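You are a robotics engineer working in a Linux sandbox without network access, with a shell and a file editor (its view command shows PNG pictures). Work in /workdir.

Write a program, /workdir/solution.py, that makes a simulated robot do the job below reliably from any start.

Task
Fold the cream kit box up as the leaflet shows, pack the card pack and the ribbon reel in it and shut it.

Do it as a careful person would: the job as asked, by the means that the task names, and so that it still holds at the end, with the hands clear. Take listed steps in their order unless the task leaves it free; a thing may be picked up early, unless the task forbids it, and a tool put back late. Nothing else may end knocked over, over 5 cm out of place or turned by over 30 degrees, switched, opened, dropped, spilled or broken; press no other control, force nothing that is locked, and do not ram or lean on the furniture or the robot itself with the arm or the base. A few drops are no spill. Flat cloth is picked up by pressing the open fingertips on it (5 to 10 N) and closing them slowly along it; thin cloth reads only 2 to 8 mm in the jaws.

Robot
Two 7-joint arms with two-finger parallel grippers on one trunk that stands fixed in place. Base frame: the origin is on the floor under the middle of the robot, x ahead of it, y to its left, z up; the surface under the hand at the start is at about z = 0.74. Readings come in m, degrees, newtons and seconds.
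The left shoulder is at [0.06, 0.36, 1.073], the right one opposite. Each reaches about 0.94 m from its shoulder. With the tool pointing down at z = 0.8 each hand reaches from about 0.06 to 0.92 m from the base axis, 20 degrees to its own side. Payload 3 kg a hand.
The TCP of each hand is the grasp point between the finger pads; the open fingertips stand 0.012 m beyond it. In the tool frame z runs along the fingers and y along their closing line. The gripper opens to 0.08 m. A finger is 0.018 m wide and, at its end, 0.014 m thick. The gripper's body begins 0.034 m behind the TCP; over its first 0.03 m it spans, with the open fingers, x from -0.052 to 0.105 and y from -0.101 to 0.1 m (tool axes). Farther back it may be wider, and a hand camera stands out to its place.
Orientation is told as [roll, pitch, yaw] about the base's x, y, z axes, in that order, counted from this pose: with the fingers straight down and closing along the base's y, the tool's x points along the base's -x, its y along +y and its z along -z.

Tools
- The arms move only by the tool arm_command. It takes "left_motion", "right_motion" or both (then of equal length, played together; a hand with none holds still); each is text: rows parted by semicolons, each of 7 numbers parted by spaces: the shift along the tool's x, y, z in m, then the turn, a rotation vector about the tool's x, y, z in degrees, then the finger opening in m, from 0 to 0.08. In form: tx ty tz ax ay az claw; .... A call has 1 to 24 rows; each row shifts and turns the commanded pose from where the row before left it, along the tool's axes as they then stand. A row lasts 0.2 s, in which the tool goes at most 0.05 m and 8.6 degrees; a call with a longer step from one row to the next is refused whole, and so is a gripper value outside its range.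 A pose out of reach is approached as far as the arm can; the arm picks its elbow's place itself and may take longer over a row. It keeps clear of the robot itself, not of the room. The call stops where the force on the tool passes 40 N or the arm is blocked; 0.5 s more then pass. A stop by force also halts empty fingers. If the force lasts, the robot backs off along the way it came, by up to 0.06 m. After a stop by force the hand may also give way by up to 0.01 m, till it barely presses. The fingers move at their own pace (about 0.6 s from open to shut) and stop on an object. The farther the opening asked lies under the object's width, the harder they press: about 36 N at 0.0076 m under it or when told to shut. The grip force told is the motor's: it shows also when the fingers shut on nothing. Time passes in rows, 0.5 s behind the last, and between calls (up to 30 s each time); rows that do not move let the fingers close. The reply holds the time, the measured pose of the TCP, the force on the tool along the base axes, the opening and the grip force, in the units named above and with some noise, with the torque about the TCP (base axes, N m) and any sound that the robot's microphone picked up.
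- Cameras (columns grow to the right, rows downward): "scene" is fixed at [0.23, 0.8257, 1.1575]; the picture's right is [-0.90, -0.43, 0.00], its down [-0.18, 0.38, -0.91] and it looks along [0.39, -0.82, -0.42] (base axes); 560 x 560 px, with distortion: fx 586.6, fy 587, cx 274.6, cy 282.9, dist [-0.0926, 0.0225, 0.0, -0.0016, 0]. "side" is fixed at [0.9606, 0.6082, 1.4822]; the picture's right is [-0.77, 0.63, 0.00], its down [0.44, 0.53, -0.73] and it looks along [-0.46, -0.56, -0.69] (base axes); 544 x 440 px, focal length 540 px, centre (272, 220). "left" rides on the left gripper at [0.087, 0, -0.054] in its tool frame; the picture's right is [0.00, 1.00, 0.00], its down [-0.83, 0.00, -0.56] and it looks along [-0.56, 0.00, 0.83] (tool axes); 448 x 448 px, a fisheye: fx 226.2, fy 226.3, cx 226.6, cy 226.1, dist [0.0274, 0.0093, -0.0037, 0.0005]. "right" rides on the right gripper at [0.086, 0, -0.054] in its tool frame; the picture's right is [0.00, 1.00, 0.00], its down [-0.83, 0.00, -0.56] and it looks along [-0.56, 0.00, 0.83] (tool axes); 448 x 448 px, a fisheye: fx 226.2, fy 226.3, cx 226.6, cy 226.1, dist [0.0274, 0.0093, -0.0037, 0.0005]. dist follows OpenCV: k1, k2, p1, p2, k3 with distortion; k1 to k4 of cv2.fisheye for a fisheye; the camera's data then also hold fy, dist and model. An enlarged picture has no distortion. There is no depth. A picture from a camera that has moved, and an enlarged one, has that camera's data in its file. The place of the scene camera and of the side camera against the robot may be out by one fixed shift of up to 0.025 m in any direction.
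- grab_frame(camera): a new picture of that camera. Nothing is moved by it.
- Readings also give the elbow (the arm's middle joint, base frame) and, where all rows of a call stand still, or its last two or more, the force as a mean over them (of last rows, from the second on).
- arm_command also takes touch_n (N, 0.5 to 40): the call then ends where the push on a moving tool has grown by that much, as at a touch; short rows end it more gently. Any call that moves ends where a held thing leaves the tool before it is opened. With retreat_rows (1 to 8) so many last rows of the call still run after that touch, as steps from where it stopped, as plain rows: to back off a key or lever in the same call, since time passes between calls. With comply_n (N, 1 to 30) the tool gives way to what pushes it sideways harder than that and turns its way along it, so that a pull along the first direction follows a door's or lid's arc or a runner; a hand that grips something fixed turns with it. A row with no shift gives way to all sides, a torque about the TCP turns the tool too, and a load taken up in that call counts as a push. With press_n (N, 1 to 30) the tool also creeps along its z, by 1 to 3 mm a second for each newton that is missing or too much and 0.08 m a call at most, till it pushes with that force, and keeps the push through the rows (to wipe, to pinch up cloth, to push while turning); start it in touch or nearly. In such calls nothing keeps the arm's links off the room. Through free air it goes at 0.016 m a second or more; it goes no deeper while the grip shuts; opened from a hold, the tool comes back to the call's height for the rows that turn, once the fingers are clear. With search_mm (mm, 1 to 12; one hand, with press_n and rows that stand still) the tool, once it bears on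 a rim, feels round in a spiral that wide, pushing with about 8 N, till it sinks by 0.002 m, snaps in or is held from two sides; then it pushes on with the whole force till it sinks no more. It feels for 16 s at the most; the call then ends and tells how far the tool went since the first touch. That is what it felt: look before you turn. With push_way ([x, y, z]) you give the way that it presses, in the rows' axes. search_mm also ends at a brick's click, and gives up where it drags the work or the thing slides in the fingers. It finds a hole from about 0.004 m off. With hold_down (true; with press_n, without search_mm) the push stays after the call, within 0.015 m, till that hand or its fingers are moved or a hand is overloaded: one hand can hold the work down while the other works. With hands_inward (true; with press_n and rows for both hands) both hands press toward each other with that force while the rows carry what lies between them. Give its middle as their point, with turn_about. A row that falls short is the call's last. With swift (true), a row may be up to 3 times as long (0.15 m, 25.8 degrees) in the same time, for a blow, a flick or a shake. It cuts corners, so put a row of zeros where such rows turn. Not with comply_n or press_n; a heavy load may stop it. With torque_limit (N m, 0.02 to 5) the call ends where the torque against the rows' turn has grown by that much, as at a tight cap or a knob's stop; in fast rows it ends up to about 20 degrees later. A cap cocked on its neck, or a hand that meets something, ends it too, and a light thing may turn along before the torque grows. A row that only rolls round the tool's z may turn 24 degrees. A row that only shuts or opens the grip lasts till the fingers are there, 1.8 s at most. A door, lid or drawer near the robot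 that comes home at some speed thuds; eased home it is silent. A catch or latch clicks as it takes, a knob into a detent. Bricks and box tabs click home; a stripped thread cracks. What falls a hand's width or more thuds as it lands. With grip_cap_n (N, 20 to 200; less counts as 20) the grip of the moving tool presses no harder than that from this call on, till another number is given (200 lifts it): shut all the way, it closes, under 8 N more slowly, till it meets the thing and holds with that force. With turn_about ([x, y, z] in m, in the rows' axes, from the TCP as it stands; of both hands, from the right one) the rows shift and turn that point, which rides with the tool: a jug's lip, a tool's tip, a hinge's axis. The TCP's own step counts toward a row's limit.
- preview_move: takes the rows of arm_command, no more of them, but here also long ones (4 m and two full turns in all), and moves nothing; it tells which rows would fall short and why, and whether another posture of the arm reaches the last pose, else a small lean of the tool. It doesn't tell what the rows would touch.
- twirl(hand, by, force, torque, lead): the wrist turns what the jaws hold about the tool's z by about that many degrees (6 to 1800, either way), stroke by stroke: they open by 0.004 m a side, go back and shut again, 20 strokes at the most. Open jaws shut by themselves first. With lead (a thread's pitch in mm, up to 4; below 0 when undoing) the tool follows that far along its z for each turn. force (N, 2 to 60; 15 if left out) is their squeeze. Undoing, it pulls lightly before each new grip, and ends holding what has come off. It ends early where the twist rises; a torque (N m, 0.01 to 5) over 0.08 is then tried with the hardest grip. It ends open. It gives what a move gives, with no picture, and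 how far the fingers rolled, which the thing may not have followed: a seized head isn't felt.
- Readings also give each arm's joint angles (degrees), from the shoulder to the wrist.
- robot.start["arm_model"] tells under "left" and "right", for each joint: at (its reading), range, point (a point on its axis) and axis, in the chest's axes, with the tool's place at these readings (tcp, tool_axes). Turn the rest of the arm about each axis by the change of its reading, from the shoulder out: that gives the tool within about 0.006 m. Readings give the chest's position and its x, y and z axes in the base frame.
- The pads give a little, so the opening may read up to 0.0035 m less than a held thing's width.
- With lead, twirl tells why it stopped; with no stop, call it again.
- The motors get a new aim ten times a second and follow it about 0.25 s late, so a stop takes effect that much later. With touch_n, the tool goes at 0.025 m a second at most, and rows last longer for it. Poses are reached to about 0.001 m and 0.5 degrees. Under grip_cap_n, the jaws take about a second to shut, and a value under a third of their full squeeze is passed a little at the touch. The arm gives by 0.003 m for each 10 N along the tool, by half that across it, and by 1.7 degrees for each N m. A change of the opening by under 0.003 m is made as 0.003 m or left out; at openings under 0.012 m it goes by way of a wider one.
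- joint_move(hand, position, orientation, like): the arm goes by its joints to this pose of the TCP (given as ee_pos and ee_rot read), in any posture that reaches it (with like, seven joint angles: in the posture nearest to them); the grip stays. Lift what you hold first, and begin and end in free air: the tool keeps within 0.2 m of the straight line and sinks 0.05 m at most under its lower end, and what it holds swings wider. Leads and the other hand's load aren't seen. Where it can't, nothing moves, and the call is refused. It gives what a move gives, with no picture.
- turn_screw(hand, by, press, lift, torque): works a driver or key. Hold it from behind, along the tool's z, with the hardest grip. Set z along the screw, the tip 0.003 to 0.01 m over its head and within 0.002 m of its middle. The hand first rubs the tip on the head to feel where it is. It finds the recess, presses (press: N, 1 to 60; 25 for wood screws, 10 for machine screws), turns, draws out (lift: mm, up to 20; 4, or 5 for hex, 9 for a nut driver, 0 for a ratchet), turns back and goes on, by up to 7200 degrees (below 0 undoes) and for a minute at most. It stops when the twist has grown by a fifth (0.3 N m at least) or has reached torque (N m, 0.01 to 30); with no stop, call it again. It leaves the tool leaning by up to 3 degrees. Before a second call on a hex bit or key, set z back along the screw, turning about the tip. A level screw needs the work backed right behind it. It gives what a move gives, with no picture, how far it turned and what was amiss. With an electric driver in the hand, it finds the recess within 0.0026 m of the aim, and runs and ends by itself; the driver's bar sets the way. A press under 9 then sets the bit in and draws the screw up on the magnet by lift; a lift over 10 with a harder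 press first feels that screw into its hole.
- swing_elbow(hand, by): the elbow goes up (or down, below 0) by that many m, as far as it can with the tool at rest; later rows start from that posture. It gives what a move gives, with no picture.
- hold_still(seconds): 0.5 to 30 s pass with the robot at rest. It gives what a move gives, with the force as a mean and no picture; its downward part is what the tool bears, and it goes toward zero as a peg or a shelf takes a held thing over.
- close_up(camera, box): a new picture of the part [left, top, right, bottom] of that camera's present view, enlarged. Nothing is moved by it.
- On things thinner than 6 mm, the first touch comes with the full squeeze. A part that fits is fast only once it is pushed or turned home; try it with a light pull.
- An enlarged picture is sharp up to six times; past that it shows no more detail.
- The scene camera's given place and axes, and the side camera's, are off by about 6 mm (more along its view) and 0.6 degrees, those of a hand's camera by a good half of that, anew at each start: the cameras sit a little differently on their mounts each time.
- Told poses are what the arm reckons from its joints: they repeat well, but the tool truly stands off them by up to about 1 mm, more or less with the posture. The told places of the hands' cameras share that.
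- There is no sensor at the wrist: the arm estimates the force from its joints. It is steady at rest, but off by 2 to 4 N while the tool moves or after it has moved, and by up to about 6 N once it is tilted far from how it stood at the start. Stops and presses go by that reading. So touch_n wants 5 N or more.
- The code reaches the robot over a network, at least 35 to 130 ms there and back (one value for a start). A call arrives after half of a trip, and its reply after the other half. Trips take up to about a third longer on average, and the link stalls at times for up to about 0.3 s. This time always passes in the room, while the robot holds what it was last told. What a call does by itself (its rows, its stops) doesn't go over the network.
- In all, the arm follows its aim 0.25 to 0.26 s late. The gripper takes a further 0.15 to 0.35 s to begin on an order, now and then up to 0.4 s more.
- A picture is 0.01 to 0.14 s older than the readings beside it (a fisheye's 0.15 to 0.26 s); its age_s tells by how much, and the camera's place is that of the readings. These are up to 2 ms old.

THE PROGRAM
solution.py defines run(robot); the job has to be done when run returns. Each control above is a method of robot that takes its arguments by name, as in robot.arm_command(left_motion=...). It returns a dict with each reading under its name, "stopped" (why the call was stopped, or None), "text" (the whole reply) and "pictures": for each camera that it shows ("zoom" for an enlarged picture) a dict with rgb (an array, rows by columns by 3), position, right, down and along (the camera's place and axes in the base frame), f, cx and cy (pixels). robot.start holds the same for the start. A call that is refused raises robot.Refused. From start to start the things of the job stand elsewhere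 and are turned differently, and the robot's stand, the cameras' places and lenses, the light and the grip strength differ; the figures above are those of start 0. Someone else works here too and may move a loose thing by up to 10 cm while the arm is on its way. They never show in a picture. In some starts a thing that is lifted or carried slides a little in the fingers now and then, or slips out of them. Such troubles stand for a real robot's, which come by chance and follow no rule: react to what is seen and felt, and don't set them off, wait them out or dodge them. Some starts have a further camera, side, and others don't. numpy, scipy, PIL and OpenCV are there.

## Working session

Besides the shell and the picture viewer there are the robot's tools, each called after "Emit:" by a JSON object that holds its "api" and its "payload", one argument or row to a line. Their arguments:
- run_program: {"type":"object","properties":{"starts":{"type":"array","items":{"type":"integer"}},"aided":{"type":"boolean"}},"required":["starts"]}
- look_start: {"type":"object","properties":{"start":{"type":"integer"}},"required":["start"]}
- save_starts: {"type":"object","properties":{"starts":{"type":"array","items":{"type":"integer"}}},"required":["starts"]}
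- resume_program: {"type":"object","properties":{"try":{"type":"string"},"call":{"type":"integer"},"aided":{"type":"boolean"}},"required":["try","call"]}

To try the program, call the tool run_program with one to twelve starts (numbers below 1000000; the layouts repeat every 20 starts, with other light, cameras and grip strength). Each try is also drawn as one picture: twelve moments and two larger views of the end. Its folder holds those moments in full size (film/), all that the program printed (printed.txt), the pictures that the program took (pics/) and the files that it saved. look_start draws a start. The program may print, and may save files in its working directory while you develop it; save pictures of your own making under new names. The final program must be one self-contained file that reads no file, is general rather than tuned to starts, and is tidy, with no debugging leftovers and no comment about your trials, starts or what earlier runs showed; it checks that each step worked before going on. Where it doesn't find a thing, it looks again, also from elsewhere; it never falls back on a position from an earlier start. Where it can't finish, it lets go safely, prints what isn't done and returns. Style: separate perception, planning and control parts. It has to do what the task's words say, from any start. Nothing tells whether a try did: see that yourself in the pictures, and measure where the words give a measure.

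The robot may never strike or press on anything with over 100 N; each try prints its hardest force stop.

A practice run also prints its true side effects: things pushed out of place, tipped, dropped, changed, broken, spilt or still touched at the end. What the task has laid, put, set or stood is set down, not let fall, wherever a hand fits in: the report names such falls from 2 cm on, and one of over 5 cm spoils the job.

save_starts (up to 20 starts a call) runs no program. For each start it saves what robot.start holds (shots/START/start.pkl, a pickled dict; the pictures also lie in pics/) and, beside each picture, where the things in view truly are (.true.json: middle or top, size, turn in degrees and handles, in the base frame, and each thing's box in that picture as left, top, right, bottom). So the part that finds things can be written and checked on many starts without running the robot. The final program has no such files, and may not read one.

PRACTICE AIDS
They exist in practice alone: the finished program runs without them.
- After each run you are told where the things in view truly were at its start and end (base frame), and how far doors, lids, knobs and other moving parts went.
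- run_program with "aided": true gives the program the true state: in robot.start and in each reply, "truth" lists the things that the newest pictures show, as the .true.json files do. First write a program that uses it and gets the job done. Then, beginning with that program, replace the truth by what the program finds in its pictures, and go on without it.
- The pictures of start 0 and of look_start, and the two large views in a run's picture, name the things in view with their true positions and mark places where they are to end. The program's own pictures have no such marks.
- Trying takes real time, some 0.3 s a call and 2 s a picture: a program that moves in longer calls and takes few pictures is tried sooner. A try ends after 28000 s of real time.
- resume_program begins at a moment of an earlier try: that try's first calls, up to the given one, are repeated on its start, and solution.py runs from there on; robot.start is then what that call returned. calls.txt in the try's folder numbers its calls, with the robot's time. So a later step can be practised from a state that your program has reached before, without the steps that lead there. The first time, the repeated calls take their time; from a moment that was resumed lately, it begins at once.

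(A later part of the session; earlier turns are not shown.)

```bash
cd /workdir && cat src/c_planning.py
```

```text
# ======================================================================================
# Planning: where the blank is to lie, and the hands' paths in the box frame
# ======================================================================================

EASY_PLACE = vec(485, 90, 0)
EASY_SPREAD = vec(40, 50, 8)


def outline_points(spacing=12.0):
    """Points along all panel borders of the flat blank."""
    points = []
    for panel in PANELS.values():
        for first, last in zip(panel.outline, np.roll(panel.outline, -1, axis=0)):
            points.append(blend(first, last, 1 + int(np.linalg.norm(last - first) / spacing)))
    return np.vstack(points)


def on_table(places, points):
    """World x, y of box-frame points, for each place (x, y, yaw) of the box."""
    places = np.atleast_2d(places)
    cos, sin = heading(places[:, 2])[:, :, None]
    return np.stack([places[:, :1] + cos * points[:, 0] - sin * points[:, 1],
                     places[:, 1:2] + sin * points[:, 0] + cos * points[:, 1]], axis=-1)


def choose_place(table):
    """The place nearest to the arms' easiest one with room for the blank and the fingers."""
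    across, along = np.linspace(-85, 85, 12), np.linspace(-60, 230, 20)
    needed = np.vstack([outline_points(),
                        np.c_[across, np.full(12, INNER_END - 28)],
                        np.c_[across, np.full(12, FLAP_HINGE + FLAP + 22)],
                        np.c_[np.full(20, HALF_X + WALL + 29), along]])
    borne = np.c_[np.full(8, -HALF_X - 15), np.linspace(-120, 240, 8)]
    grid = np.meshgrid(np.arange(400, 640, 8), np.arange(20, 200, 8), np.arange(-16, 17, 4))
    places = np.stack(grid, axis=-1).reshape(-1, 3).astype(float)
    crowding = np.maximum(6 - table.room(on_table(places, needed)), 0).max(axis=1)
    overhang = np.maximum(table.near_edge - on_table(places, borne)[..., 0], 0).max(axis=1)
    cost = (((places - EASY_PLACE) / EASY_SPREAD) ** 2).sum(axis=1) + crowding + overhang
    return places[np.argmin(cost)]


def slide_route(table, start, goal):
    """Places from start to goal, turning early, evenly or late, whichever leaves most room."""
    count = int(max(np.linalg.norm((goal - start)[:2]) + 5.2 * abs(goal[2] - start[2]), 5) / 5)
    share = blend(0, 1, count)
    routes = [start + (goal - start) * np.c_[share ** power, share ** power, share ** (1 / power)]
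              for power in (1.0, 1.6, 1 / 1.6)]
    return max(routes, key=lambda route: min(table.room(on_table(route, outline_points())).min(), 10))


def straddle(box, corner, edges, reach, slack=2.0):
    """Open fingers across a corner of the flat blank, one beside each of the two edges.

    The hand leans over the blank, and its camera is kept off the leaflet's side.
    """
    edges = unit(np.array(edges, float))
    inward = unit(edges.sum(axis=0))
    beside = [vec(*corner, 0) + reach * edge - slack * unit(inward - edge * (inward @ edge)) for edge in edges]
    facing = -1 if (box.axes @ inward)[0] < -0.6 else 1
    axes = turn(np.cross(Z, inward), 12) @ attitude(np.degrees(np.arctan2(facing * inward[1], facing * inward[0])))
    return at(np.mean(beside, axis=0), axes, float(np.linalg.norm(beside[0] - beside[1])),
              (-facing * HALF_WIDTH, 0, TIP))


def pushing_poses(box, goal):
    """A hand astride a corner at each end of the blank, on the side that end is pushed from."""
    ends = np.array([(0, INNER_END - TAB), (0, FLAP_HINGE + FLAP)])
    front, back = (on_table(goal, ends) - on_table(box.place, ends))[0] @ heading((box.yaw + goal[2]) / 2)
    right, left = (NEAR if own + other / 3 > 0 else FAR for own, other in ((front, back), (back, front)))
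    return {RIGHT: straddle(box, (right * 81, ends[0, 1]), [(right * 0.053, 1, 0), (-right, 0, 0)], 33),
            LEFT: straddle(box, (left * 65.3, ends[1, 1]), [(left * 0.264, -1, 0), (-left, 0, 0)], 25)}


def survey_views():
    """Poses from which the hand cameras look straight down on the table."""
    return {LEFT: Pose(vec(490, 270, TABLE_Z + 225), attitude(0, 34), WIDE_OPEN),
            RIGHT: Pose(vec(490, -130, TABLE_Z + 225), attitude(0, 34), WIDE_OPEN)}


def calibration_views(box):
    """Pairs of poses from which the hand cameras see the blank from different sides."""
    middle = vec(np.clip(box.x - 20, 450, 560), box.y, TABLE_Z + 170)
    return [{LEFT: Pose(middle + 170 * Y, attitude(-90), None), RIGHT: Pose(middle - 130 * Y, attitude(90), None)},
            {LEFT: Pose(middle + 200 * Y, attitude(-180), None), RIGHT: Pose(middle - 100 * Y, attitude(180), None)}]


PARKED = {LEFT: at((0, 230, 210), attitude(-70), WIDE_OPEN), RIGHT: at((0, -110, 160), attitude(90), WIDE_OPEN)}

# Crease angles from which on a panel counts as raised, standing or upright.
RAISED, STANDING, UPRIGHT = 10.0, 74.0, 85.0


class Spot(namedtuple("Spot", "hand point axes gap force")):
    """A place where a hand presses on the box to hold it down."""

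    def pose(self, height):
        lowest = HALF_WIDTH * abs(self.axes[2, 0]) + (self.gap / 2 + THICKNESS) * abs(self.axes[2, 1])
        return at(vec(*self.point) + (lowest + height) * Z, self.axes, self.gap)


ON_BASE = Spot(LEFT, (0, 40, CARD), attitude(90, 0, 37), WIDE_OPEN, 24)
ON_LID = Spot(LEFT, (0, 155, CARD), attitude(90, 0, 37), WIDE_OPEN, 24)
ON_LID_ROOT = Spot(LEFT, (0, 145, CARD), attitude(90, 0, 30), WIDE_OPEN, 24)
ON_FRONT_WALL = Spot(RIGHT, (0, -108, CARD), attitude(90, 0, -17), WIDE_OPEN, 23)
BESIDE_WING = {FAR: Spot(RIGHT, (-55, 149, CARD), attitude(59, -19, -16), 58, 26),
               NEAR: Spot(LEFT, (45, 228, CARD), attitude(36, 24, 35), 30, 26)}
BESIDE_FLAP = Spot(RIGHT, (-15, 148, CARD), attitude(90, -8, -9), 40, 24)
ON_FRONT_CORNER = Spot(RIGHT, (-107, -68, RIM + 0.5), attitude(90, 0, -20), WIDE_OPEN, 23)


class LyingPanel:
    """Paths of closed fingers at a panel that lies on the table.

    Points are (u, z) in the upright plane across the crease: u outward from it, z up.
    """

    def __init__(self, hand, name, crease, length, yaw, lean=0.0, sweep_tilt=0.0):
        self.hand, self.name, self.length, self.sweep_tilt = hand, name, length, sweep_tilt
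        self.crease, self.outward = vec(*crease, 0), PANELS[name].outward
        self.axes = turn(self.outward, lean) @ attitude(yaw)
        along_x, along_y, _ = np.round(self.outward @ self.axes)
        self.face = vec(-HALF_WIDTH * along_x, -THICKNESS * along_y, TIP)
        self.drop = (THICKNESS if along_x else HALF_WIDTH) * abs(heading(lean)[1])

    def pose(self, u, z, tilt=-2.0):
        axes = turn(np.cross(Z, self.outward), tilt) @ self.axes
        return at(self.crease + u * self.outward + (z + self.drop) * Z, axes, 0.0, self.face)

    def above(self, z):
        return self.pose(self.length + 7, z)

    def point_of(self, pose):
        point = pose.position + pose.axes @ self.face - self.crease
        return vec(point @ self.outward, point[2] - self.drop)

    def in_plane(self, vector):
        return vec(vector @ self.outward, vector[2])

    @staticmethod
    def underside(angle, radius):
        return vec(0, MID) + radius * heading(angle) + MID * heading(angle - 90)

    def sweep(self, top):
        """Paths that get under the raised edge and fold the panel to top, and that back off."""
        def poses(points):
            return [self.pose(u, z, self.sweep_tilt) for u, z in points]

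        radius, floor = self.length - 11, 4 + 2 * HALF_WIDTH * heading(self.sweep_tilt)[1]
        lifting = [np.maximum(self.underside(angle, self.length) - (0, max(0, 10 - angle / 10)), (0, floor - 1))
                   for angle in range(14, 61, 4)]
        upright = [(0.28 * self.length, radius), (MID, radius)]
        over = [self.underside(angle, radius) for angle in blend(90, top, 7)]
        back = [self.underside(angle, radius) for angle in blend(top, 90, 5)]
        return (poses([(self.length + 7, 15), (self.length + 5, floor)]),
                poses(lifting + upright + over),
                poses(back + [(self.length - 10, radius), (self.length - 10, 90)]))


FRONT_EDGE = LyingPanel(RIGHT, "wall top", (0, -121), 56.5, 0)
SIDE_EDGES = {FAR: LyingPanel(RIGHT, "far side", (HALF_X, -40), WALL, 0, 12),
              NEAR: LyingPanel(RIGHT, "near side", (-HALF_X, -40), WALL, 180, -12)}
SIDE_FACES = {FAR: LyingPanel(RIGHT, "far side", (HALF_X, 20), WALL, 0, 12),
              NEAR: LyingPanel(RIGHT, "near side", (-HALF_X, 30), WALL, 90)}
WINGS = {FAR: LyingPanel(LEFT, "far wing", (WING_HINGE, 207), WING, 0, -11, 15),
         NEAR: LyingPanel(RIGHT, "near wing", (-WING_HINGE, 187), WING, 180, -10, 14)}
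FLAP_EDGE = LyingPanel(LEFT, "flap", (40, FLAP_HINGE), FLAP, -90, 18, 15)


def ear_pose(side, end, angle, height=15.0, back=0.0):
    """Closed fingers against the outer face of an ear of a standing side; end is its sign of Y."""
    cos, sin = heading(angle)
    along, inward = vec(-side * sin, end * cos, 0), vec(-side * cos, -end * sin, 0)
    lead = max(0.0, 25 - angle)
    slant = turn(Y, 4 * side)
    spare = turn(Y, np.interp(angle, (10, 90), (24, 0)) if (side, end) == (NEAR, 1) else 0)
    yaw = np.degrees(np.arctan2(inward[1], inward[0])) + side * end * lead
    axes = spare @ slant @ turn(np.cross(inward, Z), 4) @ attitude(yaw)
    back += MID + THICKNESS * heading(lead)[1]
    point = 40 * along - back * inward + (height + 0.7 * lead) * Z
    return at(vec(side * HALF_X, end * EAR_HINGE, MID) + slant @ point, axes, 0.0, (-HALF_WIDTH, 0, TIP))


def nudge_pose(side, x, z):
    """Closed fingers outside a standing side, their back at x."""
    return at((side * x, 10, z), attitude(-90, -6 * side), 0.0, (0, -THICKNESS * side, TIP))


def inner_wall_point(wall, top, inner, distance):
    """(Y, z) on the inner wall's outer face, at the given creases, so far from its crease."""
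    def along(angle):
        return heading(180 - angle)

    total = wall + top + inner
    return (vec(-HALF_Y, MID) + WALL * along(wall) + WALL_TOP * along(wall + top)
            + distance * along(total) + MID * along(total - 90))


def through(keys, pose, count=5):
    """Poses along straight lines between key values of the arguments of pose."""
    return [pose(*values) for first, last in zip(keys, keys[1:]) for values in blend(first, last, count)]


SCOOP_X = -52.0


def scoop_pose(y, z, lean):
    return at((SCOOP_X, y, z), attitude(0, 0, -lean), WIDE_OPEN, (0, -WIDE_OPEN / 2, TIP))


def scoop_paths():
    """One open finger gets under the inner wall and stands the front wall up; then it backs off."""
    def pose(wall, top, inner, distance, lean):
        y, z = inner_wall_point(wall, top, inner, distance)
        return scoop_pose(y, max(z, 11), lean)

    up = [(0, 0, 15, 38, 38), (0, 8, 30, 18, 38), (14, 12, 32, 17, 38), (35, 12, 32, 17, 38),
          (62, 12, 32, 18, 34), (86, 14, 32, 20, 25)]
    return ([scoop_pose(-195, 13, 38), scoop_pose(-165, 11, 38)], through(up, pose),
            through([up[-1], (35, 10, 22, 20, 25)], pose) + [scoop_pose(-150, 100, 10)])


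ROLL_GAP = 44.0


def roll_path():
    """The back of one finger pushes the inner wall over the front wall and down into the tray."""
    def pose(wall, top, inner, distance, lean):
        return at((0, *inner_wall_point(wall, top, inner, distance)), attitude(0, 0, -lean), ROLL_GAP,
                  (0, ROLL_GAP / 2 + THICKNESS, TIP))

    keys = [(30, 5, 15, 36, 30), (30, 5, 15, 44, 30), (60, 9, 33, 44, 30), (84, 11, 40, 43, 24), (86, 18, 62, 39, 10)]
    return [pose(*keys[0])] + through(keys[1:], pose) + [astride_front(-80, 60, ROLL_GAP)]


def astride_front(y, z, gap, lean=0.0):
    """Fingers on both sides of the front wall, the outer one's pad at y."""
    return at((0, y, z), attitude(0, 0, -lean), gap, (0, -gap / 2, TIP))


def second_roll_path():
    """For an inner wall that already hangs over the tray: the outer finger stands the front wall up."""
    up = [astride_front(*inner_wall_point(wall, 0, 0, -16), WIDE_OPEN, 30) for wall in range(28, 89, 6)]
    return up + [astride_front(-70, 46, ROLL_GAP, 30)] * 5 + [astride_front(-72, 46, ROLL_GAP)]


def lid_point(wall, lid, distance, outside=MID):
    """(Y, z) on the lid, so far from its crease and so far outside its middle plane."""
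    return (vec(HALF_Y, MID) + WALL * heading(wall) + distance * heading(wall + lid)
            + outside * heading(wall + lid - 90))


def wing_grip_pose(wall, lid, stretch=0.0, height=26.0):
    """Fingers round the far wing, as the back wall and the lid rise."""
    return at((83, *lid_point(wall, lid, 75 + stretch, -height)), attitude(-90, 0, 24 - wall - lid))


def behind_lid_pose(wall, lid, distance, lean):
    """Closed fingers against the lid's outer face."""
    point = lid_point(wall, lid, distance)
    if wall + lid + lean < 90:
        point = lid_point(wall, lid, LID) - (LID - distance) * heading(90 - lean)
    return at((0, *point), attitude(-90, 0, lean), 0.0, (-HALF_WIDTH, 0, TIP))


def lid_raising_paths():
    """Closed fingers get behind the lid and push the back wall upright; then they back off."""
    up = [(16, 0, 103, 35), (30, 2, 105, 45), (45, 3, 107, 45), (60, 4, 100, 38), (75, 4, 95, 28), (90, 6, 90, 18)]
    return ([behind_lid_pose(*up[0])] + through(up, behind_lid_pose),
            through([up[-1], (60, 4, 95, 38), (38, 2, 103, 48)], behind_lid_pose)
            + [at((0, 260, 100), attitude(-90, 0, 48))])


def bar_on_rim_pose(height):
    """The gripper's body across both sides of the tray, the closed fingers inside it."""
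    cos, sin = heading(28)
    return at((0, 3, RIM - 46 * cos + 18 * sin + height), attitude(90, 0, -28), 0.0)


CUP_X, CUP_GAP = 45.0, 68.0


def cup_pose(wall, lid, depth, slant):
    """Open fingers astride the flap's crease: one on the lid, depth from the crease, one on the flap."""
    return at((CUP_X, *lid_point(wall, lid, LID - depth)), attitude(0, 12, 180 - wall - lid - slant),
              CUP_GAP, (0, CUP_GAP / 2, TIP))


def cup_for(flap, distance):
    """The depth and slant at which the cup holds the flap at an angle, so far from its crease."""
    contact = distance * heading(-flap) + MID * heading(90 - flap)
    slant = np.degrees(np.arcsin((MID - contact[1]) / CUP_GAP))
    return CUP_GAP * heading(slant)[0] - contact[0], slant


def closing_paths():
    """The cup folds the flap under the lid, lowers it into the tray, and presses the lid home."""
    fold = [(38, 1, -25, 90), (39, 1, 16, 90), (54, 1, 18, 80), (73, 4, 20, 62), (90, 17, 20, 38), (90, 30, 24, 24),
            (90, 35, *cup_for(58, 27)), (90, 41, *cup_for(82, 30)), (90, 48, *cup_for(107, 33))]
    enter = [fold[-1], (90, 56, *cup_for(108, 33)), (90, 63, *cup_for(108, 33)), (90, 70, *cup_for(107, 33)),
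             (90, 74, *cup_for(105, 26)), (90, 78, *cup_for(102, 18)), (90, 79, 55, 10), (90, 84, 55, 6)]
    home = [enter[-1], (90, 88, 45, 6), (90, 90.5, 45, 6)]
    return [cup_pose(*fold[0])] + through(fold, cup_pose), through(enter, cup_pose), through(home, cup_pose)


GRIP_HEIGHT = 7.0
SEATS = {"card pack": ((24, 3.5), 90), "ribbon reel": ((-42, 3.5), 0)}


def seat_pose(name, height):
    """The hand with a thing's bottom at this height over its place in the tray."""
    place, yaw = SEATS[name]
    return at((*place, CARD + GRIP_HEIGHT + height), attitude(yaw))
```

```bash
cd /workdir && cat src/d_arms.py && cat dev/build.sh dev/pv.py dev/data.py
```

```text
# ======================================================================================
# Control: the arms
# ======================================================================================

SHOULDERS = {LEFT: vec(60, 360, 1073), RIGHT: vec(60, -360, 1073)}
MIDDLE_YAW = {LEFT: -60.0, RIGHT: 90.0}
ROW_TURN = 8.0
CALL_ROWS = 24
CLEAR_HEIGHT = 115.0


class Blocked(Exception):
    """A move was stopped by force or fell short."""


def lean_and_yaw(hand, axes):
    """Splits tool axes into a lean (rotation vector) and a yaw within that wrist's range."""
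    pivot = np.cross(-Z, axes[:, 2])
    lean = unit(pivot) * np.degrees(np.arctan2(np.linalg.norm(pivot), -axes[2, 2]))
    upright = turn(lean, -1) @ axes @ DOWN
    yaw = np.degrees(np.arctan2(upright[1, 0], upright[0, 0]))
    return lean, (yaw - MIDDLE_YAW[hand] + 180) % 360 - 180 + MIDDLE_YAW[hand]


def rows_between(hand, start, path, step):
    """Poses from start along the path, each within one row's shift and turn of the last."""
    poses = []
    for goal in path:
        gap = start.gap if goal.gap is None else goal.gap
        (lean0, yaw0), (lean1, yaw1) = lean_and_yaw(hand, start.axes), lean_and_yaw(hand, goal.axes)
        angle = np.linalg.norm(lean1 - lean0) + abs(yaw1 - yaw0)
        count = int(np.ceil(max(np.linalg.norm(goal.position - start.position) / step,
                                angle / ROW_TURN, 1) - 1e-6))
        for share in blend(0, 1, count):
            axes = turn(lean0 + share * (lean1 - lean0), 1) @ attitude(yaw0 + share * (yaw1 - yaw0))
            poses.append(Pose(start.position + share * (goal.position - start.position), axes, gap))
        start = poses[-1]
    return poses


def on_the_way(hand, start, goal, share):
    """A pose part of the way to goal, upright but not yet turned, or goal itself."""
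    if share == 1:
        return goal
    position = start.position + share * (goal.position - start.position)
    position[2] = max(start.position[2], goal.position[2])
    return Pose(position, attitude(lean_and_yaw(hand, start.axes)[1]), None)


def toward_shoulder(hand, position):
    """The level direction against which an arm gives way when it presses down."""
    return unit((SHOULDERS[hand] - position) * (1, 1, 0))


def motion_text(start, poses):
    rows = []
    for pose in poses:
        shift = (pose.position - start.position) @ start.axes / 1000
        twist = Rotation.from_matrix(start.axes.T @ pose.axes).as_rotvec(degrees=True)
        rows.append(" ".join(f"{value:.6f}" for value in (*shift, *twist, pose.gap / 1000)))
        start = pose
    return ";".join(rows)


def arm_shape(model, hand, angles):
    """The TCP, the tool's turn and the elbow's outward swivel at these joint angles."""
    axes, shift, points = np.eye(3), np.zeros(3), []
    for rest, point, axis, angle in zip(model["at"], np.array(model["point"]), np.array(model["axis"]), angles):
        points.append(shift + axes @ point)
        bend = turn(unit(axis), angle - rest)
        axes, shift = axes @ bend, shift + axes @ (point - bend @ point)
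    line, upper_arm = unit(points[4] - points[1]), points[3] - points[1]
    aside = unit(np.cross(Z, line))
    swivel = np.degrees(np.arctan2(upper_arm @ aside, upper_arm @ np.cross(line, aside)))
    return shift + axes @ vec(*model["tcp"]), axes, swivel * np.sign(SHOULDERS[hand][1])


def postures_toward(model, hand, angles, swivel):
    """Joint angles that leave the tool where it is, in small steps toward the given swivel.

    The steps are taken on the third joint, which is kept from winding up.
    """
    tcp, axes, start = arm_shape(model, hand, angles)
    low, high = np.delete(model["range"], 2, axis=0).T

    def miss(others, third):
        new_tcp, new_axes, _ = arm_shape(model, hand, np.insert(others, 2, third))
        return np.r_[1000 * (new_tcp - tcp), 3 * Rotation.from_matrix(new_axes @ axes.T).as_rotvec(degrees=True)]

    def cost(third, reached):
        return abs(reached - swivel) + 0.05 * abs(third) + max(0.0, abs(third) - 65)

    best, lowest = [], cost(angles[2], start) - 3
    for way in (-1, 1):
        others, path = np.clip(np.delete(angles, 2), low + 2, high - 2), []
        for third in np.arange(angles[2], 70 * way, 3 * way)[1:]:
            fit = least_squares(miss, others, bounds=(low + 1, high - 1), args=(third,), max_nfev=20)
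            jump, others = np.abs(fit.x - others).max(), fit.x
            path.append(np.insert(others, 2, third))
            reached = arm_shape(model, hand, path[-1])[2]
            if fit.cost > 0.5 or jump > 10 or abs(reached - swivel) > abs(start - swivel) + 8:
                break
            if cost(third, reached) < lowest:
                best, lowest = list(path), cost(third, reached)
    return best[::-5][::-1]


class Arms:
    """Turns paths of world poses into calls, and keeps the readings and the commanded poses."""

    def __init__(self, robot):
        self.robot = robot
        self.reading = robot.start
        self.clicks = 0
        self.aim = {}
        for hand in HANDS:
            pose = self.pose(hand)
            self.aim[hand] = pose._replace(gap=float(np.clip(round(pose.gap), 0, WIDE_OPEN)))

    def pose(self, hand):
        turned = Rotation.from_euler("xyz", self.reading[hand + "_ee_rot"], degrees=True)
        return Pose(1000 * vec(*self.reading[hand + "_ee_pos"]), turned.as_matrix() @ DOWN,
                    1000 * self.reading[hand + "_finger_gap"])

    def force(self, hand):
        return vec(*self.reading[hand + "_ft_force"])

    def take(self, reply):
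        self.reading = reply
        self.clicks += str(reply.get("heard")).count("click")

    def resync(self, hand):
        self.aim[hand] = self.pose(hand)._replace(gap=self.aim[hand].gap)

    def wait(self, seconds):
        self.take(self.robot.hold_still(seconds=seconds))

    def move(self, paths, step=40.0, settle=0, **options):
        """Plays a path for each hand named. False if a touch or a lost grip ended it early."""
        rows = {hand: rows_between(hand, self.aim[hand], path, step) for hand, path in paths.items()}
        length = max(map(len, rows.values())) + settle
        for poses in rows.values():
            poses += poses[-1:] * (length - len(poses))
        for first in range(0, length, CALL_ROWS):
            chunk = {hand: poses[first:first + CALL_ROWS] for hand, poses in rows.items()}
            motions = {hand + "_motion": motion_text(self.aim[hand], poses) for hand, poses in chunk.items()}
            self.take(self.robot.arm_command(**motions, **options))
            stopped, short = self.reading["stopped"], "out of reach" in self.reading["text"]
            for hand, poses in chunk.items():
                self.aim[hand] = poses[-1]
                if stopped or short or "press_n" in options:
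                    self.resync(hand)
            if short or (stopped and "touch_n" not in options and "left the tool" not in stopped):
                raise Blocked(stopped or "out of reach")
            if stopped:
                return False
        return True

    def travel(self, paths, step=40.0, settle=1):
        """A move that ends in free air, where the commanded pose can be read back."""
        done = self.move(paths, step, settle)
        for hand in paths:
            self.resync(hand)
        return done

    def set_elbow(self, hand, swivel):
        """Swings the elbow outward by this angle from upright; the tool keeps its place."""
        model, place = self.robot.start["arm_model"][hand], self.reading
        for angles in postures_toward(model, hand, vec(*place[hand + "_joint angles"]), swivel):
            try:
                self.take(self.robot.joint_move(hand=hand, position=place[hand + "_ee_pos"],
                                                orientation=place[hand + "_ee_rot"], like=angles.tolist()))
            except self.robot.Refused:
                return
            self.resync(hand)

    def insist(self, paths, **options):
        """A move that is taken up again where the robot takes a yielding crease for a lost grip."""
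        for _ in range(4):
            if self.move(paths, **options):
                return

    def jaws(self, hand, gap):
        return self.move({hand: [self.aim[hand]._replace(gap=gap)]}, settle=4)

    def bear_down(self, hand, force, tare):
        """From 2 mm above a surface, presses on it and keeps the push after the call."""
        start = self.aim[hand]
        inward = toward_shoulder(hand, start.position) * force / 8
        loaded = moved(start, 0.7 * inward - (2 + force / 4) * Z)
        self.move({hand: [loaded]}, step=3, settle=2)
        rows = [moved(loaded, 0.3 * inward * min(1, row / 3)) for row in range(6)]
        self.move({hand: rows}, press_n=float(np.clip(force + tare[2], 5, 30)), hold_down=True,
                  push_way=[float(value) for value in -Z @ start.axes])

    def withdraw(self, hand):
        """Lets go, takes the push off and draws the hand out, along its fingers and then upward."""
        self.resync(hand)
        if self.reading[hand + "_gripper_force"] > 3 and self.pose(hand).gap > 1.5:
            self.jaws(hand, min(self.pose(hand).gap + 25, WIDE_OPEN))
        start = self.aim[hand]
        missing = TABLE_Z + CLEAR_HEIGHT - start.position[2]
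        if missing > 0:
            clear = moved(start, 10 * Z - min(missing, 35) * start.axes[:, 2])
            top = moved(clear, max(TABLE_Z + CLEAR_HEIGHT - clear.position[2], 0) * Z)
            self.insist({hand: [moved(start, 10 * Z), clear, top]}, step=20, settle=1)
            self.resync(hand)
#!/bin/bash
# build.sh truth|see|final ["run body"]
cd /workdir/src
case $1 in
 truth) cat a_geometry.py c_planning.py d_arms.py e_job.py x_hook.py y_truth.py > ../solution.py;;
 see) cat a_geometry.py b_perception.py c_planning.py d_arms.py e_job.py x_hook.py y_see.py > ../solution.py;;
 final) cat a_geometry.py b_perception.py c_planning.py d_arms.py e_job.py > ../solution.py; exit;;
esac
printf '%s\n' "${3:-}" "def run(robot):" "    ${2:-practise(robot,Packer)}" >> ../solution.py
import sys,time; sys.path.insert(0,'/workdir/dev')
for f in ('a_geometry','b_perception','c_planning'): exec(compile(open(f'/workdir/src/{f}.py').read(),f,'exec'))
from data import *; from mont import mont
np.set_printoptions(precision=2,suppress=True,linewidth=200)
SHORT={n:''.join(w[0] for w in n.split()) for n in CREASES}; SHORT.update({'front wall':'FW','wall top':'WT','inner wall':'IW','back wall':'BW','lid':'L','flap':'F'})
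def views_of(d,err=None):
    poses={h:Pose(np.array(v[0]),np.array(v[1]),v[2]) for h,v in d['hands'].items()}
    return [View(h,pic(d['files'][h]),poses,err[h] if err else np.zeros(6)) for h in HANDS]
def true_box(d): return Box(*d['box'],d['angles'])
def calib(L):
    V=sum([views_of(d) for d in L if d['tag'] in ('survey','calib')],[]); t=true_box(L[0])
    err,b=fit_mounts(V,t.placed(t.x+3,t.y-3,t.yaw+1)); return err,b,V
def overlay(v,box,z=2,reach=2.5):
    im=cv2.resize(np.clip(v.rgb,0,255).astype(np.uint8),None,fx=z,fy=z,interpolation=cv2.INTER_CUBIC); e=Edges(v,box).match(reach)
    s=e.strengths*np.exp(-(e.offsets/2.2)**2)
    for p,q in zip(e.pixels,s): cv2.circle(im,tuple(int(a) for a in ((p+.5)*z-.5)*8),10,(0,160,0) if q>.5 else (0,0,255) if q>.2 else (255,0,0),-1,cv2.LINE_AA,3)
    return im
import json,glob,numpy as np
from PIL import Image
def pic(f):
    d=json.load(open(f[:-4]+'.json')); d['rgb']=np.array(Image.open(f).convert('RGB')); return d
def looks(run):
    L=[json.loads(l) for l in open(f'/workdir/runs/{run}/looks.jsonl')]
    F={h:sorted(glob.glob(f'/workdir/runs/{run}/pics/*_{h}.png'))[1:] for h in ('left','right')}
    for k,d in enumerate(L): d['files']={h:F[h][k] for h in F}; d['k']=k
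    return L
```

```bash
cd /workdir && cat src/e_job.py
```

```text
# ======================================================================================
# Control: the job, stage by stage
# ======================================================================================

ATTEMPTS = 4
SIDES = (FAR, NEAR)

Stage = namedtuple("Stage", "what action done usual")


class Packer:
    """Each stage starts and ends with both hands parked, where their cameras see the whole box."""

    def __init__(self, robot):
        self.arms = Arms(robot)
        self.eyes = Eyes(robot, self.arms)
        self.box = self.table = self.goal = None
        self.holder = None
        self.packed = set()

    # ---- moving and looking, in the box frame

    def move(self, hand, path, **options):
        return self.arms.move({hand: [self.box.to_world(pose) for pose in path]}, **options)

    def travel(self, hand, *path, step=40.0):
        return self.arms.travel({hand: [self.box.to_world(pose) for pose in path]}, step)

    def ready(self, hand, *path, elbow=0):
        for pose in path:
            self.travel(hand, pose)
            self.arms.set_elbow(hand, elbow)

    def force(self, hand):
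        return self.arms.force(hand) @ self.box.axes

    def angle(self, *names):
        return sum(self.box.angles[name] for name in names)

    def below(self, kind, least):
        """The sides on which that kind of panel is folded by less than least."""
        return [side for side in SIDES if self.angle(part(kind, side)) < least]

    def look(self, usual=None):
        """Follows the box through the small shifts that working on it causes."""
        box = self.eyes.follow(self.box, usual or {})
        if box is None:
            raise Blocked("the box is not where it was")
        self.box = box

    def park(self):
        for hand in sorted(HANDS, key=lambda hand: hand == self.holder):
            self.arms.withdraw(hand)
        self.holder = None
        for share in (0.6, 1.0):
            self.arms.travel({hand: [on_the_way(hand, self.arms.aim[hand], self.box.to_world(pose), share)]
                              for hand, pose in PARKED.items()})
            for hand in HANDS:
                self.arms.set_elbow(hand, 0)

    def inspect(self, usual):
        box = self.eyes.find_box(self.box, usual)
        if box is None:
            self.arms.travel({hand: [pose] for hand, pose in survey_views().items()})
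            box = self.eyes.find_box(self.box, usual)
            if box is None:
                raise Unfinished("the box is out of sight")
        shifted = np.linalg.norm(box.origin - self.box.origin) > 25
        self.box = box
        if shifted:
            self.park()
            self.box = self.eyes.find_box(box, usual) or box

    # ---- skills

    def approach(self, hand, above, pose):
        """Comes down gently, in case something stands in the way."""
        self.travel(hand, above)
        if not self.move(hand, [pose], step=10, touch_n=10):
            raise Blocked("something is in the way")

    def bear_down(self, hand, force, tare):
        self.holder = hand
        self.arms.bear_down(hand, force, tare)

    def hold(self, spot):
        self.approach(spot.hand, spot.pose(62), spot.pose(8))
        self.move(spot.hand, [spot.pose(2)], settle=2)
        self.bear_down(spot.hand, spot.force, self.arms.force(spot.hand))

    def bite(self, panel, push, stops=(9, 18, 30, 48), ramp=10):
        """Raises a flat panel: the fingers push on its cut edge and carry it up by friction."""
        hand, length = panel.hand, panel.length

        def go(points, **options):
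            self.move(hand, [panel.pose(*point) for point in points], settle=2, **options)
            return panel.point_of(self.box.from_world(self.arms.pose(hand))), panel.in_plane(self.force(hand))

        self.travel(hand, panel.above(70))
        self.look()
        self.travel(hand, panel.above(10))
        _, tare = go([(length + 7, 10)])
        aim = vec(length - 3, -1)
        point, force = go([(length + 6, -0.5), aim], step=4)
        for _ in range(3):
            missing = push - (force - tare)[0]
            if missing < 2:
                break
            aim[0] -= min(0.36 * missing, 4)
            point, force = go([aim])
        offset = vec(point[0] - length, aim[1])
        squeeze, angle = point[0] - aim[0], 0
        for stop in stops:
            point, force = go([(*offset + panel.underside(a, length) - squeeze * heading(a) * (1, 0.8),
                                np.interp(a, (1, 9), (-2, ramp))) for a in blend(angle, stop, 4)])
            wanted = push * (1 - max(0, stop - 20) / 90)
            squeeze += np.clip(0.3 * (wanted - (force - tare) @ heading(stop)), -2.5, 2.5)
            angle = stop
        self.move(hand, [panel.above(point[1] + 4)], step=10)
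        self.travel(hand, panel.above(80))

    def sweep(self, panel, top, dwell=10):
        """Folds a raised panel past its place and lets the crease set."""
        down, over, back = panel.sweep(top)
        self.travel(panel.hand, *down[:1], step=20)
        self.move(panel.hand, down[1:] + over, step=10, settle=2)
        self.arms.wait(dwell)
        self.travel(panel.hand, *back, step=20)

    def bite_and_sweep(self, panel, top, dwell=10):
        if self.angle(panel.name) < RAISED:
            self.bite(panel, 9)
        self.travel(panel.hand, panel.above(80))
        self.look({panel.name: 18})
        self.sweep(panel, top, dwell)

    def fold_ear(self, hand, side, end, top=147):
        self.travel(hand, ear_pose(side, end, 0, 65, 16))
        self.travel(hand, ear_pose(side, end, 0, 15, 16), step=20)
        self.move(hand, [ear_pose(side, end, 0, 15, back) for back in (10, 5, 0)]
                  + [ear_pose(side, end, angle) for angle in blend(0, top, 19)], settle=2)
        self.arms.wait(8)
        self.travel(hand, *[ear_pose(side, end, angle) for angle in blend(top, 45, 7)], ear_pose(side, end, 45, 85))

    def nudge_side(self, side):
        """Stands a side up again after its ears have pulled it back."""
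        self.travel(LEFT, nudge_pose(side, 108, 90))
        self.move(LEFT, [nudge_pose(side, 108, 42), nudge_pose(side, HALF_X, 42)], step=20, settle=2)
        self.travel(LEFT, nudge_pose(side, 104, 42), nudge_pose(side, 104, 90), step=20)

    # ---- the stages

    def survey(self):
        """Finds the blank, calibrates the hand cameras on it and maps the table."""
        for shift in (0, 60, -50):
            self.arms.travel({hand: [moved(pose, shift * X)] for hand, pose in survey_views().items()})
            box = self.eyes.find_blank()
            if box is None:
                continue
            for views in calibration_views(box):
                self.arms.travel({hand: [pose] for hand, pose in views.items()})
                self.eyes.add_views()
            self.box = self.eyes.calibrate(box)
            if self.box is not None:
                self.table = self.eyes.map_table(self.box)
                self.goal = choose_place(self.table)
                return
        raise Unfinished("the flat box is out of sight")

    def in_place(self):
        return np.all(np.abs(self.box.place - self.goal) < (8, 8, 3))

    def slide_blank(self):
        """Pushes the flat blank by two of its corners, the fingertips just above the table."""
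        corners = pushing_poses(self.box, self.goal)

        def paths(places, z):
            return {hand: [self.box.placed(*place).to_world(moved(corners[hand], z * Z)) for place in places]
                    for hand in HANDS}

        self.arms.travel(paths([self.box.place], 130))
        self.arms.travel(paths([self.box.place], 50))
        self.look()
        self.arms.travel(paths([self.box.place], 12))
        self.arms.travel(paths([self.box.place], 1), step=5)
        route = slide_route(self.table, self.box.place, self.goal)
        for first in range(0, len(route), 14):
            self.arms.travel(paths(route[first:first + 14], 1))
        self.box = self.box.placed(*self.goal)
        self.arms.travel(paths([self.goal], 100))

    def raise_edges(self):
        self.ready(LEFT, at((0, 170, 150), attitude(45)))
        self.ready(RIGHT, at((0, -180, 130), DOWN, 0.0))
        self.hold(ON_BASE)
        if self.angle("wall top", "inner wall") < 1.5 * RAISED:
            self.bite(FRONT_EDGE, 14, (10, 22, 36, 55, 72), ramp=-2)
            self.look({"inner wall": 25})
        for side in self.below("side", RAISED):
            panel = SIDE_EDGES[side]
            aside = at((side * 160, -120, 90), panel.axes)
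            self.ready(RIGHT, at((0, -150, 90), panel.axes))
            self.travel(RIGHT, aside)
            self.bite(panel, 10)
            self.travel(RIGHT, aside)
            self.box = self.box.folded({panel.name: 18})

    def hold_lid(self, spot):
        self.ready(LEFT, at((0, 220, 150), attitude(45)))
        self.hold(spot)

    def stand_sides(self):
        self.hold_lid(ON_LID)
        for side in self.below("side", STANDING)[::-1]:
            panel = SIDE_FACES[side]
            self.travel(RIGHT, at((side * 60, -20, 100), panel.axes, 0.0), panel.above(80))
            self.look()
            self.sweep(panel, 153)
            self.box = self.box.folded({panel.name: 86})
        self.travel(RIGHT, at((60, -60, 110), DOWN))

    def fold_front_ears(self):
        self.hold_lid(ON_LID)
        self.look()
        for side in self.below("front ear", STANDING):
            self.ready(RIGHT, at((0, -110, 100), attitude(90), 0.0))
            self.fold_ear(RIGHT, side, -1)

    def fold_back_ears(self):
        self.hold(ON_FRONT_WALL)
        self.look()
        for side in self.below("back ear", STANDING)[::-1]:
            self.ready(LEFT, at((0, 110, 100), attitude(-90), 0.0))
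            self.fold_ear(LEFT, side, 1)
        self.ready(LEFT, at((0, 110, 100), attitude(-90), 0.0))
        for side in self.below("side", UPRIGHT):
            self.nudge_side(side)

    def raise_front_wall(self):
        axes = attitude(90, 0, 31)
        self.ready(RIGHT, at((-30, -150, 120), DOWN))
        self.ready(LEFT, at((40, 160, 140), attitude(45)))
        self.approach(LEFT, at((HALF_X + 2, 35, 80), axes, 40.0), at((HALF_X + 2, 35, 38), axes))
        tare = self.arms.force(LEFT)
        self.arms.jaws(LEFT, 0.0)
        self.arms.resync(LEFT)
        self.bear_down(LEFT, 22, tare)
        self.look({"far side": 90})
        under, up, back = scoop_paths()
        self.travel(RIGHT, scoop_pose(-195, 70, 38))
        self.move(RIGHT, under, step=20)
        self.move(RIGHT, up, settle=2)
        self.arms.wait(6)
        self.travel(RIGHT, *back)

    def astride(self, y, z, gap, step=40.0, settle=4):
        self.arms.insist({RIGHT: [self.box.to_world(astride_front(y, z, gap))]}, step=step, settle=settle)

    def press_tabs(self, tare):
        """A pinch sets the creases. Then the inner finger keeps the tabs over their slots
        while the gripper's body presses them home."""
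        self.astride(-68, 18, 7)
        self.arms.wait(6)
        self.astride(-70.5, 18, 12)
        pose = astride_front(-72.5, 15, 12)
        inward = toward_shoulder(RIGHT, self.box.origin) @ self.box.axes
        for _ in range(14):
            self.arms.insist({RIGHT: [self.box.to_world(pose)]}, settle=3)
            if self.arms.clicks >= 2:
                break
            missing = vec(0, 7, 29) - (self.force(RIGHT) - tare)
            shift = np.clip(-missing * (0.08, 0.15, 0.28), (-0.7, -0.7, -2.2), 0.7)
            pose = moved(pose, shift - 0.4 * shift[2] * inward * (missing[2] < 25))
        self.astride(-71.5, 18, 14)

    def lock_front_wall(self):
        self.ready(RIGHT, at((0, -170, 125), DOWN))
        tare = self.force(RIGHT)
        self.hold_lid(ON_LID_ROOT)
        self.look()
        path = second_roll_path() if self.angle("wall top", "inner wall") > 70 else roll_path()
        self.travel(RIGHT, moved(path[0], 80 * Z), path[0])
        self.move(RIGHT, path[1:], settle=2)
        self.astride(-78, 19, ROLL_GAP, step=6, settle=2)
        self.arms.clicks = 0
        for y, gap in ((-72, 34), (-70, 24), (-69, 17), (-69.5, 12.5)):
            self.astride(y, 19, gap)
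        for _ in range(3):
            if self.arms.clicks < 2:
                self.press_tabs(tare)
        self.astride(-104, 18, WIDE_OPEN)
        self.astride(-80, 18, WIDE_OPEN, step=10, settle=0)

    def fold_far_wing(self):
        self.ready(LEFT, at((120, 270, 140), DOWN, 0.0))
        self.ready(RIGHT, at((-30, -40, 150), attitude(59)), BESIDE_WING[FAR].pose(100))
        self.hold(BESIDE_WING[FAR])
        self.bite_and_sweep(WINGS[FAR], 151)

    def fold_near_wing(self):
        self.ready(LEFT, at((70, 290, 150), attitude(36), 30.0))
        self.ready(RIGHT, at((-110, 40, 150), attitude(150), 0.0), at((-140, 187, 100), attitude(180)))
        self.hold(BESIDE_WING[NEAR])
        self.bite_and_sweep(WINGS[NEAR], 151)
        self.travel(RIGHT, at((-130, 40, 140), attitude(180)))

    def crease_flap(self):
        self.ready(LEFT, FLAP_EDGE.above(110))
        self.ready(RIGHT, at((-15, 110, 130), BESIDE_FLAP.axes))
        self.hold(BESIDE_FLAP)
        self.bite_and_sweep(FLAP_EDGE, 103, dwell=4)

    def raise_back_wall(self):
        self.ready(RIGHT, bar_on_rim_pose(85), elbow=18)
        self.approach(RIGHT, bar_on_rim_pose(45), bar_on_rim_pose(8))
        tare = self.arms.force(RIGHT)
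        self.move(RIGHT, [bar_on_rim_pose(-8)], touch_n=6)
        self.arms.resync(RIGHT)
        self.bear_down(RIGHT, 23, tare)
        self.look()
        if self.angle("back wall") < RAISED:
            self.approach(LEFT, wing_grip_pose(0, 0, height=80)._replace(gap=30.0), wing_grip_pose(0, 0))
            self.arms.jaws(LEFT, 0.0)
            self.move(LEFT, [wing_grip_pose(wall, min(4, 0.4 * wall), min(0.5, wall / 10))
                             for wall in blend(0, 44, 20)], settle=2)
            self.arms.wait(5)
            self.move(LEFT, [wing_grip_pose(wall, 1) for wall in blend(44, 16, 7)], settle=2)
            self.arms.jaws(LEFT, 30.0)
            self.arms.resync(LEFT)
            self.travel(LEFT, wing_grip_pose(16, 1, height=90), at((60, 290, 150), attitude(-90, 0, 10)))
        self.travel(LEFT, at((0, 290, 150), attitude(-90, 0, 25), 0.0), at((0, 260, 40), attitude(-90, 0, 35)))
        up, back = lid_raising_paths()
        self.move(LEFT, up, step=10, settle=2)
        self.arms.wait(8)
        self.travel(LEFT, *back)

    def pack(self, name):
        thing = self.eyes.find_thing(name)
        grip = at((*thing.position[:2], thing.bottom + GRIP_HEIGHT), attitude(thing.yaw), WIDE_OPEN)
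        self.arms.travel({RIGHT: [moved(grip, 100 * Z)]})
        self.arms.set_elbow(RIGHT, 0)
        self.arms.travel({RIGHT: [grip]})
        self.arms.jaws(RIGHT, thing.width - 8)
        self.arms.travel({RIGHT: [moved(self.arms.aim[RIGHT], 75 * Z)]})
        self.travel(RIGHT, seat_pose(name, 80))
        self.travel(RIGHT, seat_pose(name, 10))
        self.move(RIGHT, [seat_pose(name, -3)], touch_n=5)
        self.arms.resync(RIGHT)
        self.arms.jaws(RIGHT, thing.width + 8)
        self.packed.add(name)

    def shut_lid(self):
        self.ready(RIGHT, ON_FRONT_CORNER.pose(62))
        self.hold(ON_FRONT_CORNER)
        self.look()
        fold, enter, home = closing_paths()
        self.ready(LEFT, at((CUP_X, 280, 200), DOWN, CUP_GAP))
        self.travel(LEFT, at((CUP_X, 250, 170), fold[0].axes), fold[0])
        self.move(LEFT, fold[1:], settle=2)
        self.move(LEFT, enter, settle=2)
        self.arms.resync(RIGHT)
        start = self.arms.aim[RIGHT]
        self.arms.travel({RIGHT: [moved(start, 10 * Z), moved(start, self.box.axes @ vec(0, -50, 14))]}, step=10)
        self.holder = None
        self.travel(RIGHT, at((-30, -250, 120), attitude(90)))
        self.move(LEFT, home, settle=2)
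        self.arms.wait(10)

    def stages(self):
        def both(kind, angle):
            return {part(kind, side): angle for side in SIDES}

        def packing(name):
            return Stage("pack the " + name, lambda: self.pack(name), lambda: name in self.packed, {})

        angle, below = self.angle, self.below
        return [
            Stage("slide the blank within easy reach", self.slide_blank, self.in_place, {}),
            Stage("raise the edges of the walls", self.raise_edges,
                  lambda: not below("side", RAISED) and angle("wall top", "inner wall") >= 1.5 * RAISED,
                  {**both("side", 18), "inner wall": 25}),
            Stage("stand the sides up", self.stand_sides, lambda: not below("side", STANDING),
                  {**both("side", 86), **both("front ear", -8), **both("back ear", -8)}),
            Stage("fold the front ears in", self.fold_front_ears, lambda: not below("front ear", STANDING),
                  {**both("side", 80), **both("front ear", 86)}),
            Stage("fold the back ears in", self.fold_back_ears,
                  lambda: not below("back ear", STANDING) and not below("side", UPRIGHT - 3),
                  {**both("side", 88), **both("back ear", 86)}),
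            Stage("raise the front wall", self.raise_front_wall, lambda: angle("front wall") >= 32,
                  {"front wall": 46}),
            Stage("roll the front wall in and lock its tabs", self.lock_front_wall,
                  lambda: angle("front wall") >= 84 and self.arms.clicks > 0,
                  {"front wall": 90, "wall top": 80, "inner wall": 100}),
            Stage("fold the lid's far wing", self.fold_far_wing, lambda: angle("far wing") >= 82, {"far wing": 88}),
            Stage("fold the lid's near wing", self.fold_near_wing, lambda: angle("near wing") >= 82,
                  {"near wing": 88}),
            Stage("crease the lid's flap", self.crease_flap, lambda: angle("flap") >= 42, {"flap": 58}),
            Stage("raise the back wall", self.raise_back_wall, lambda: angle("back wall") >= 33, {"back wall": 43}),
            packing("card pack"),
            packing("ribbon reel"),
            Stage("shut the lid", self.shut_lid, lambda: angle("back wall", "lid") >= 174,
                  {"back wall": 88, "lid": 92, "flap": 86})]

    def carry_out(self, stage):
        for _ in range(ATTEMPTS):
            if stage.done():
                return
            try:
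                stage.action()
            except Blocked:
                pass
            self.park()
            self.inspect(stage.usual)
        if not stage.done():
            raise Unfinished(f"it did not work in {ATTEMPTS} attempts")


def run(robot):
    packer = Packer(robot)
    packer.survey()
    packer.park()
    packer.inspect({})
    for stage in packer.stages():
        packer.carry_out(stage)
```

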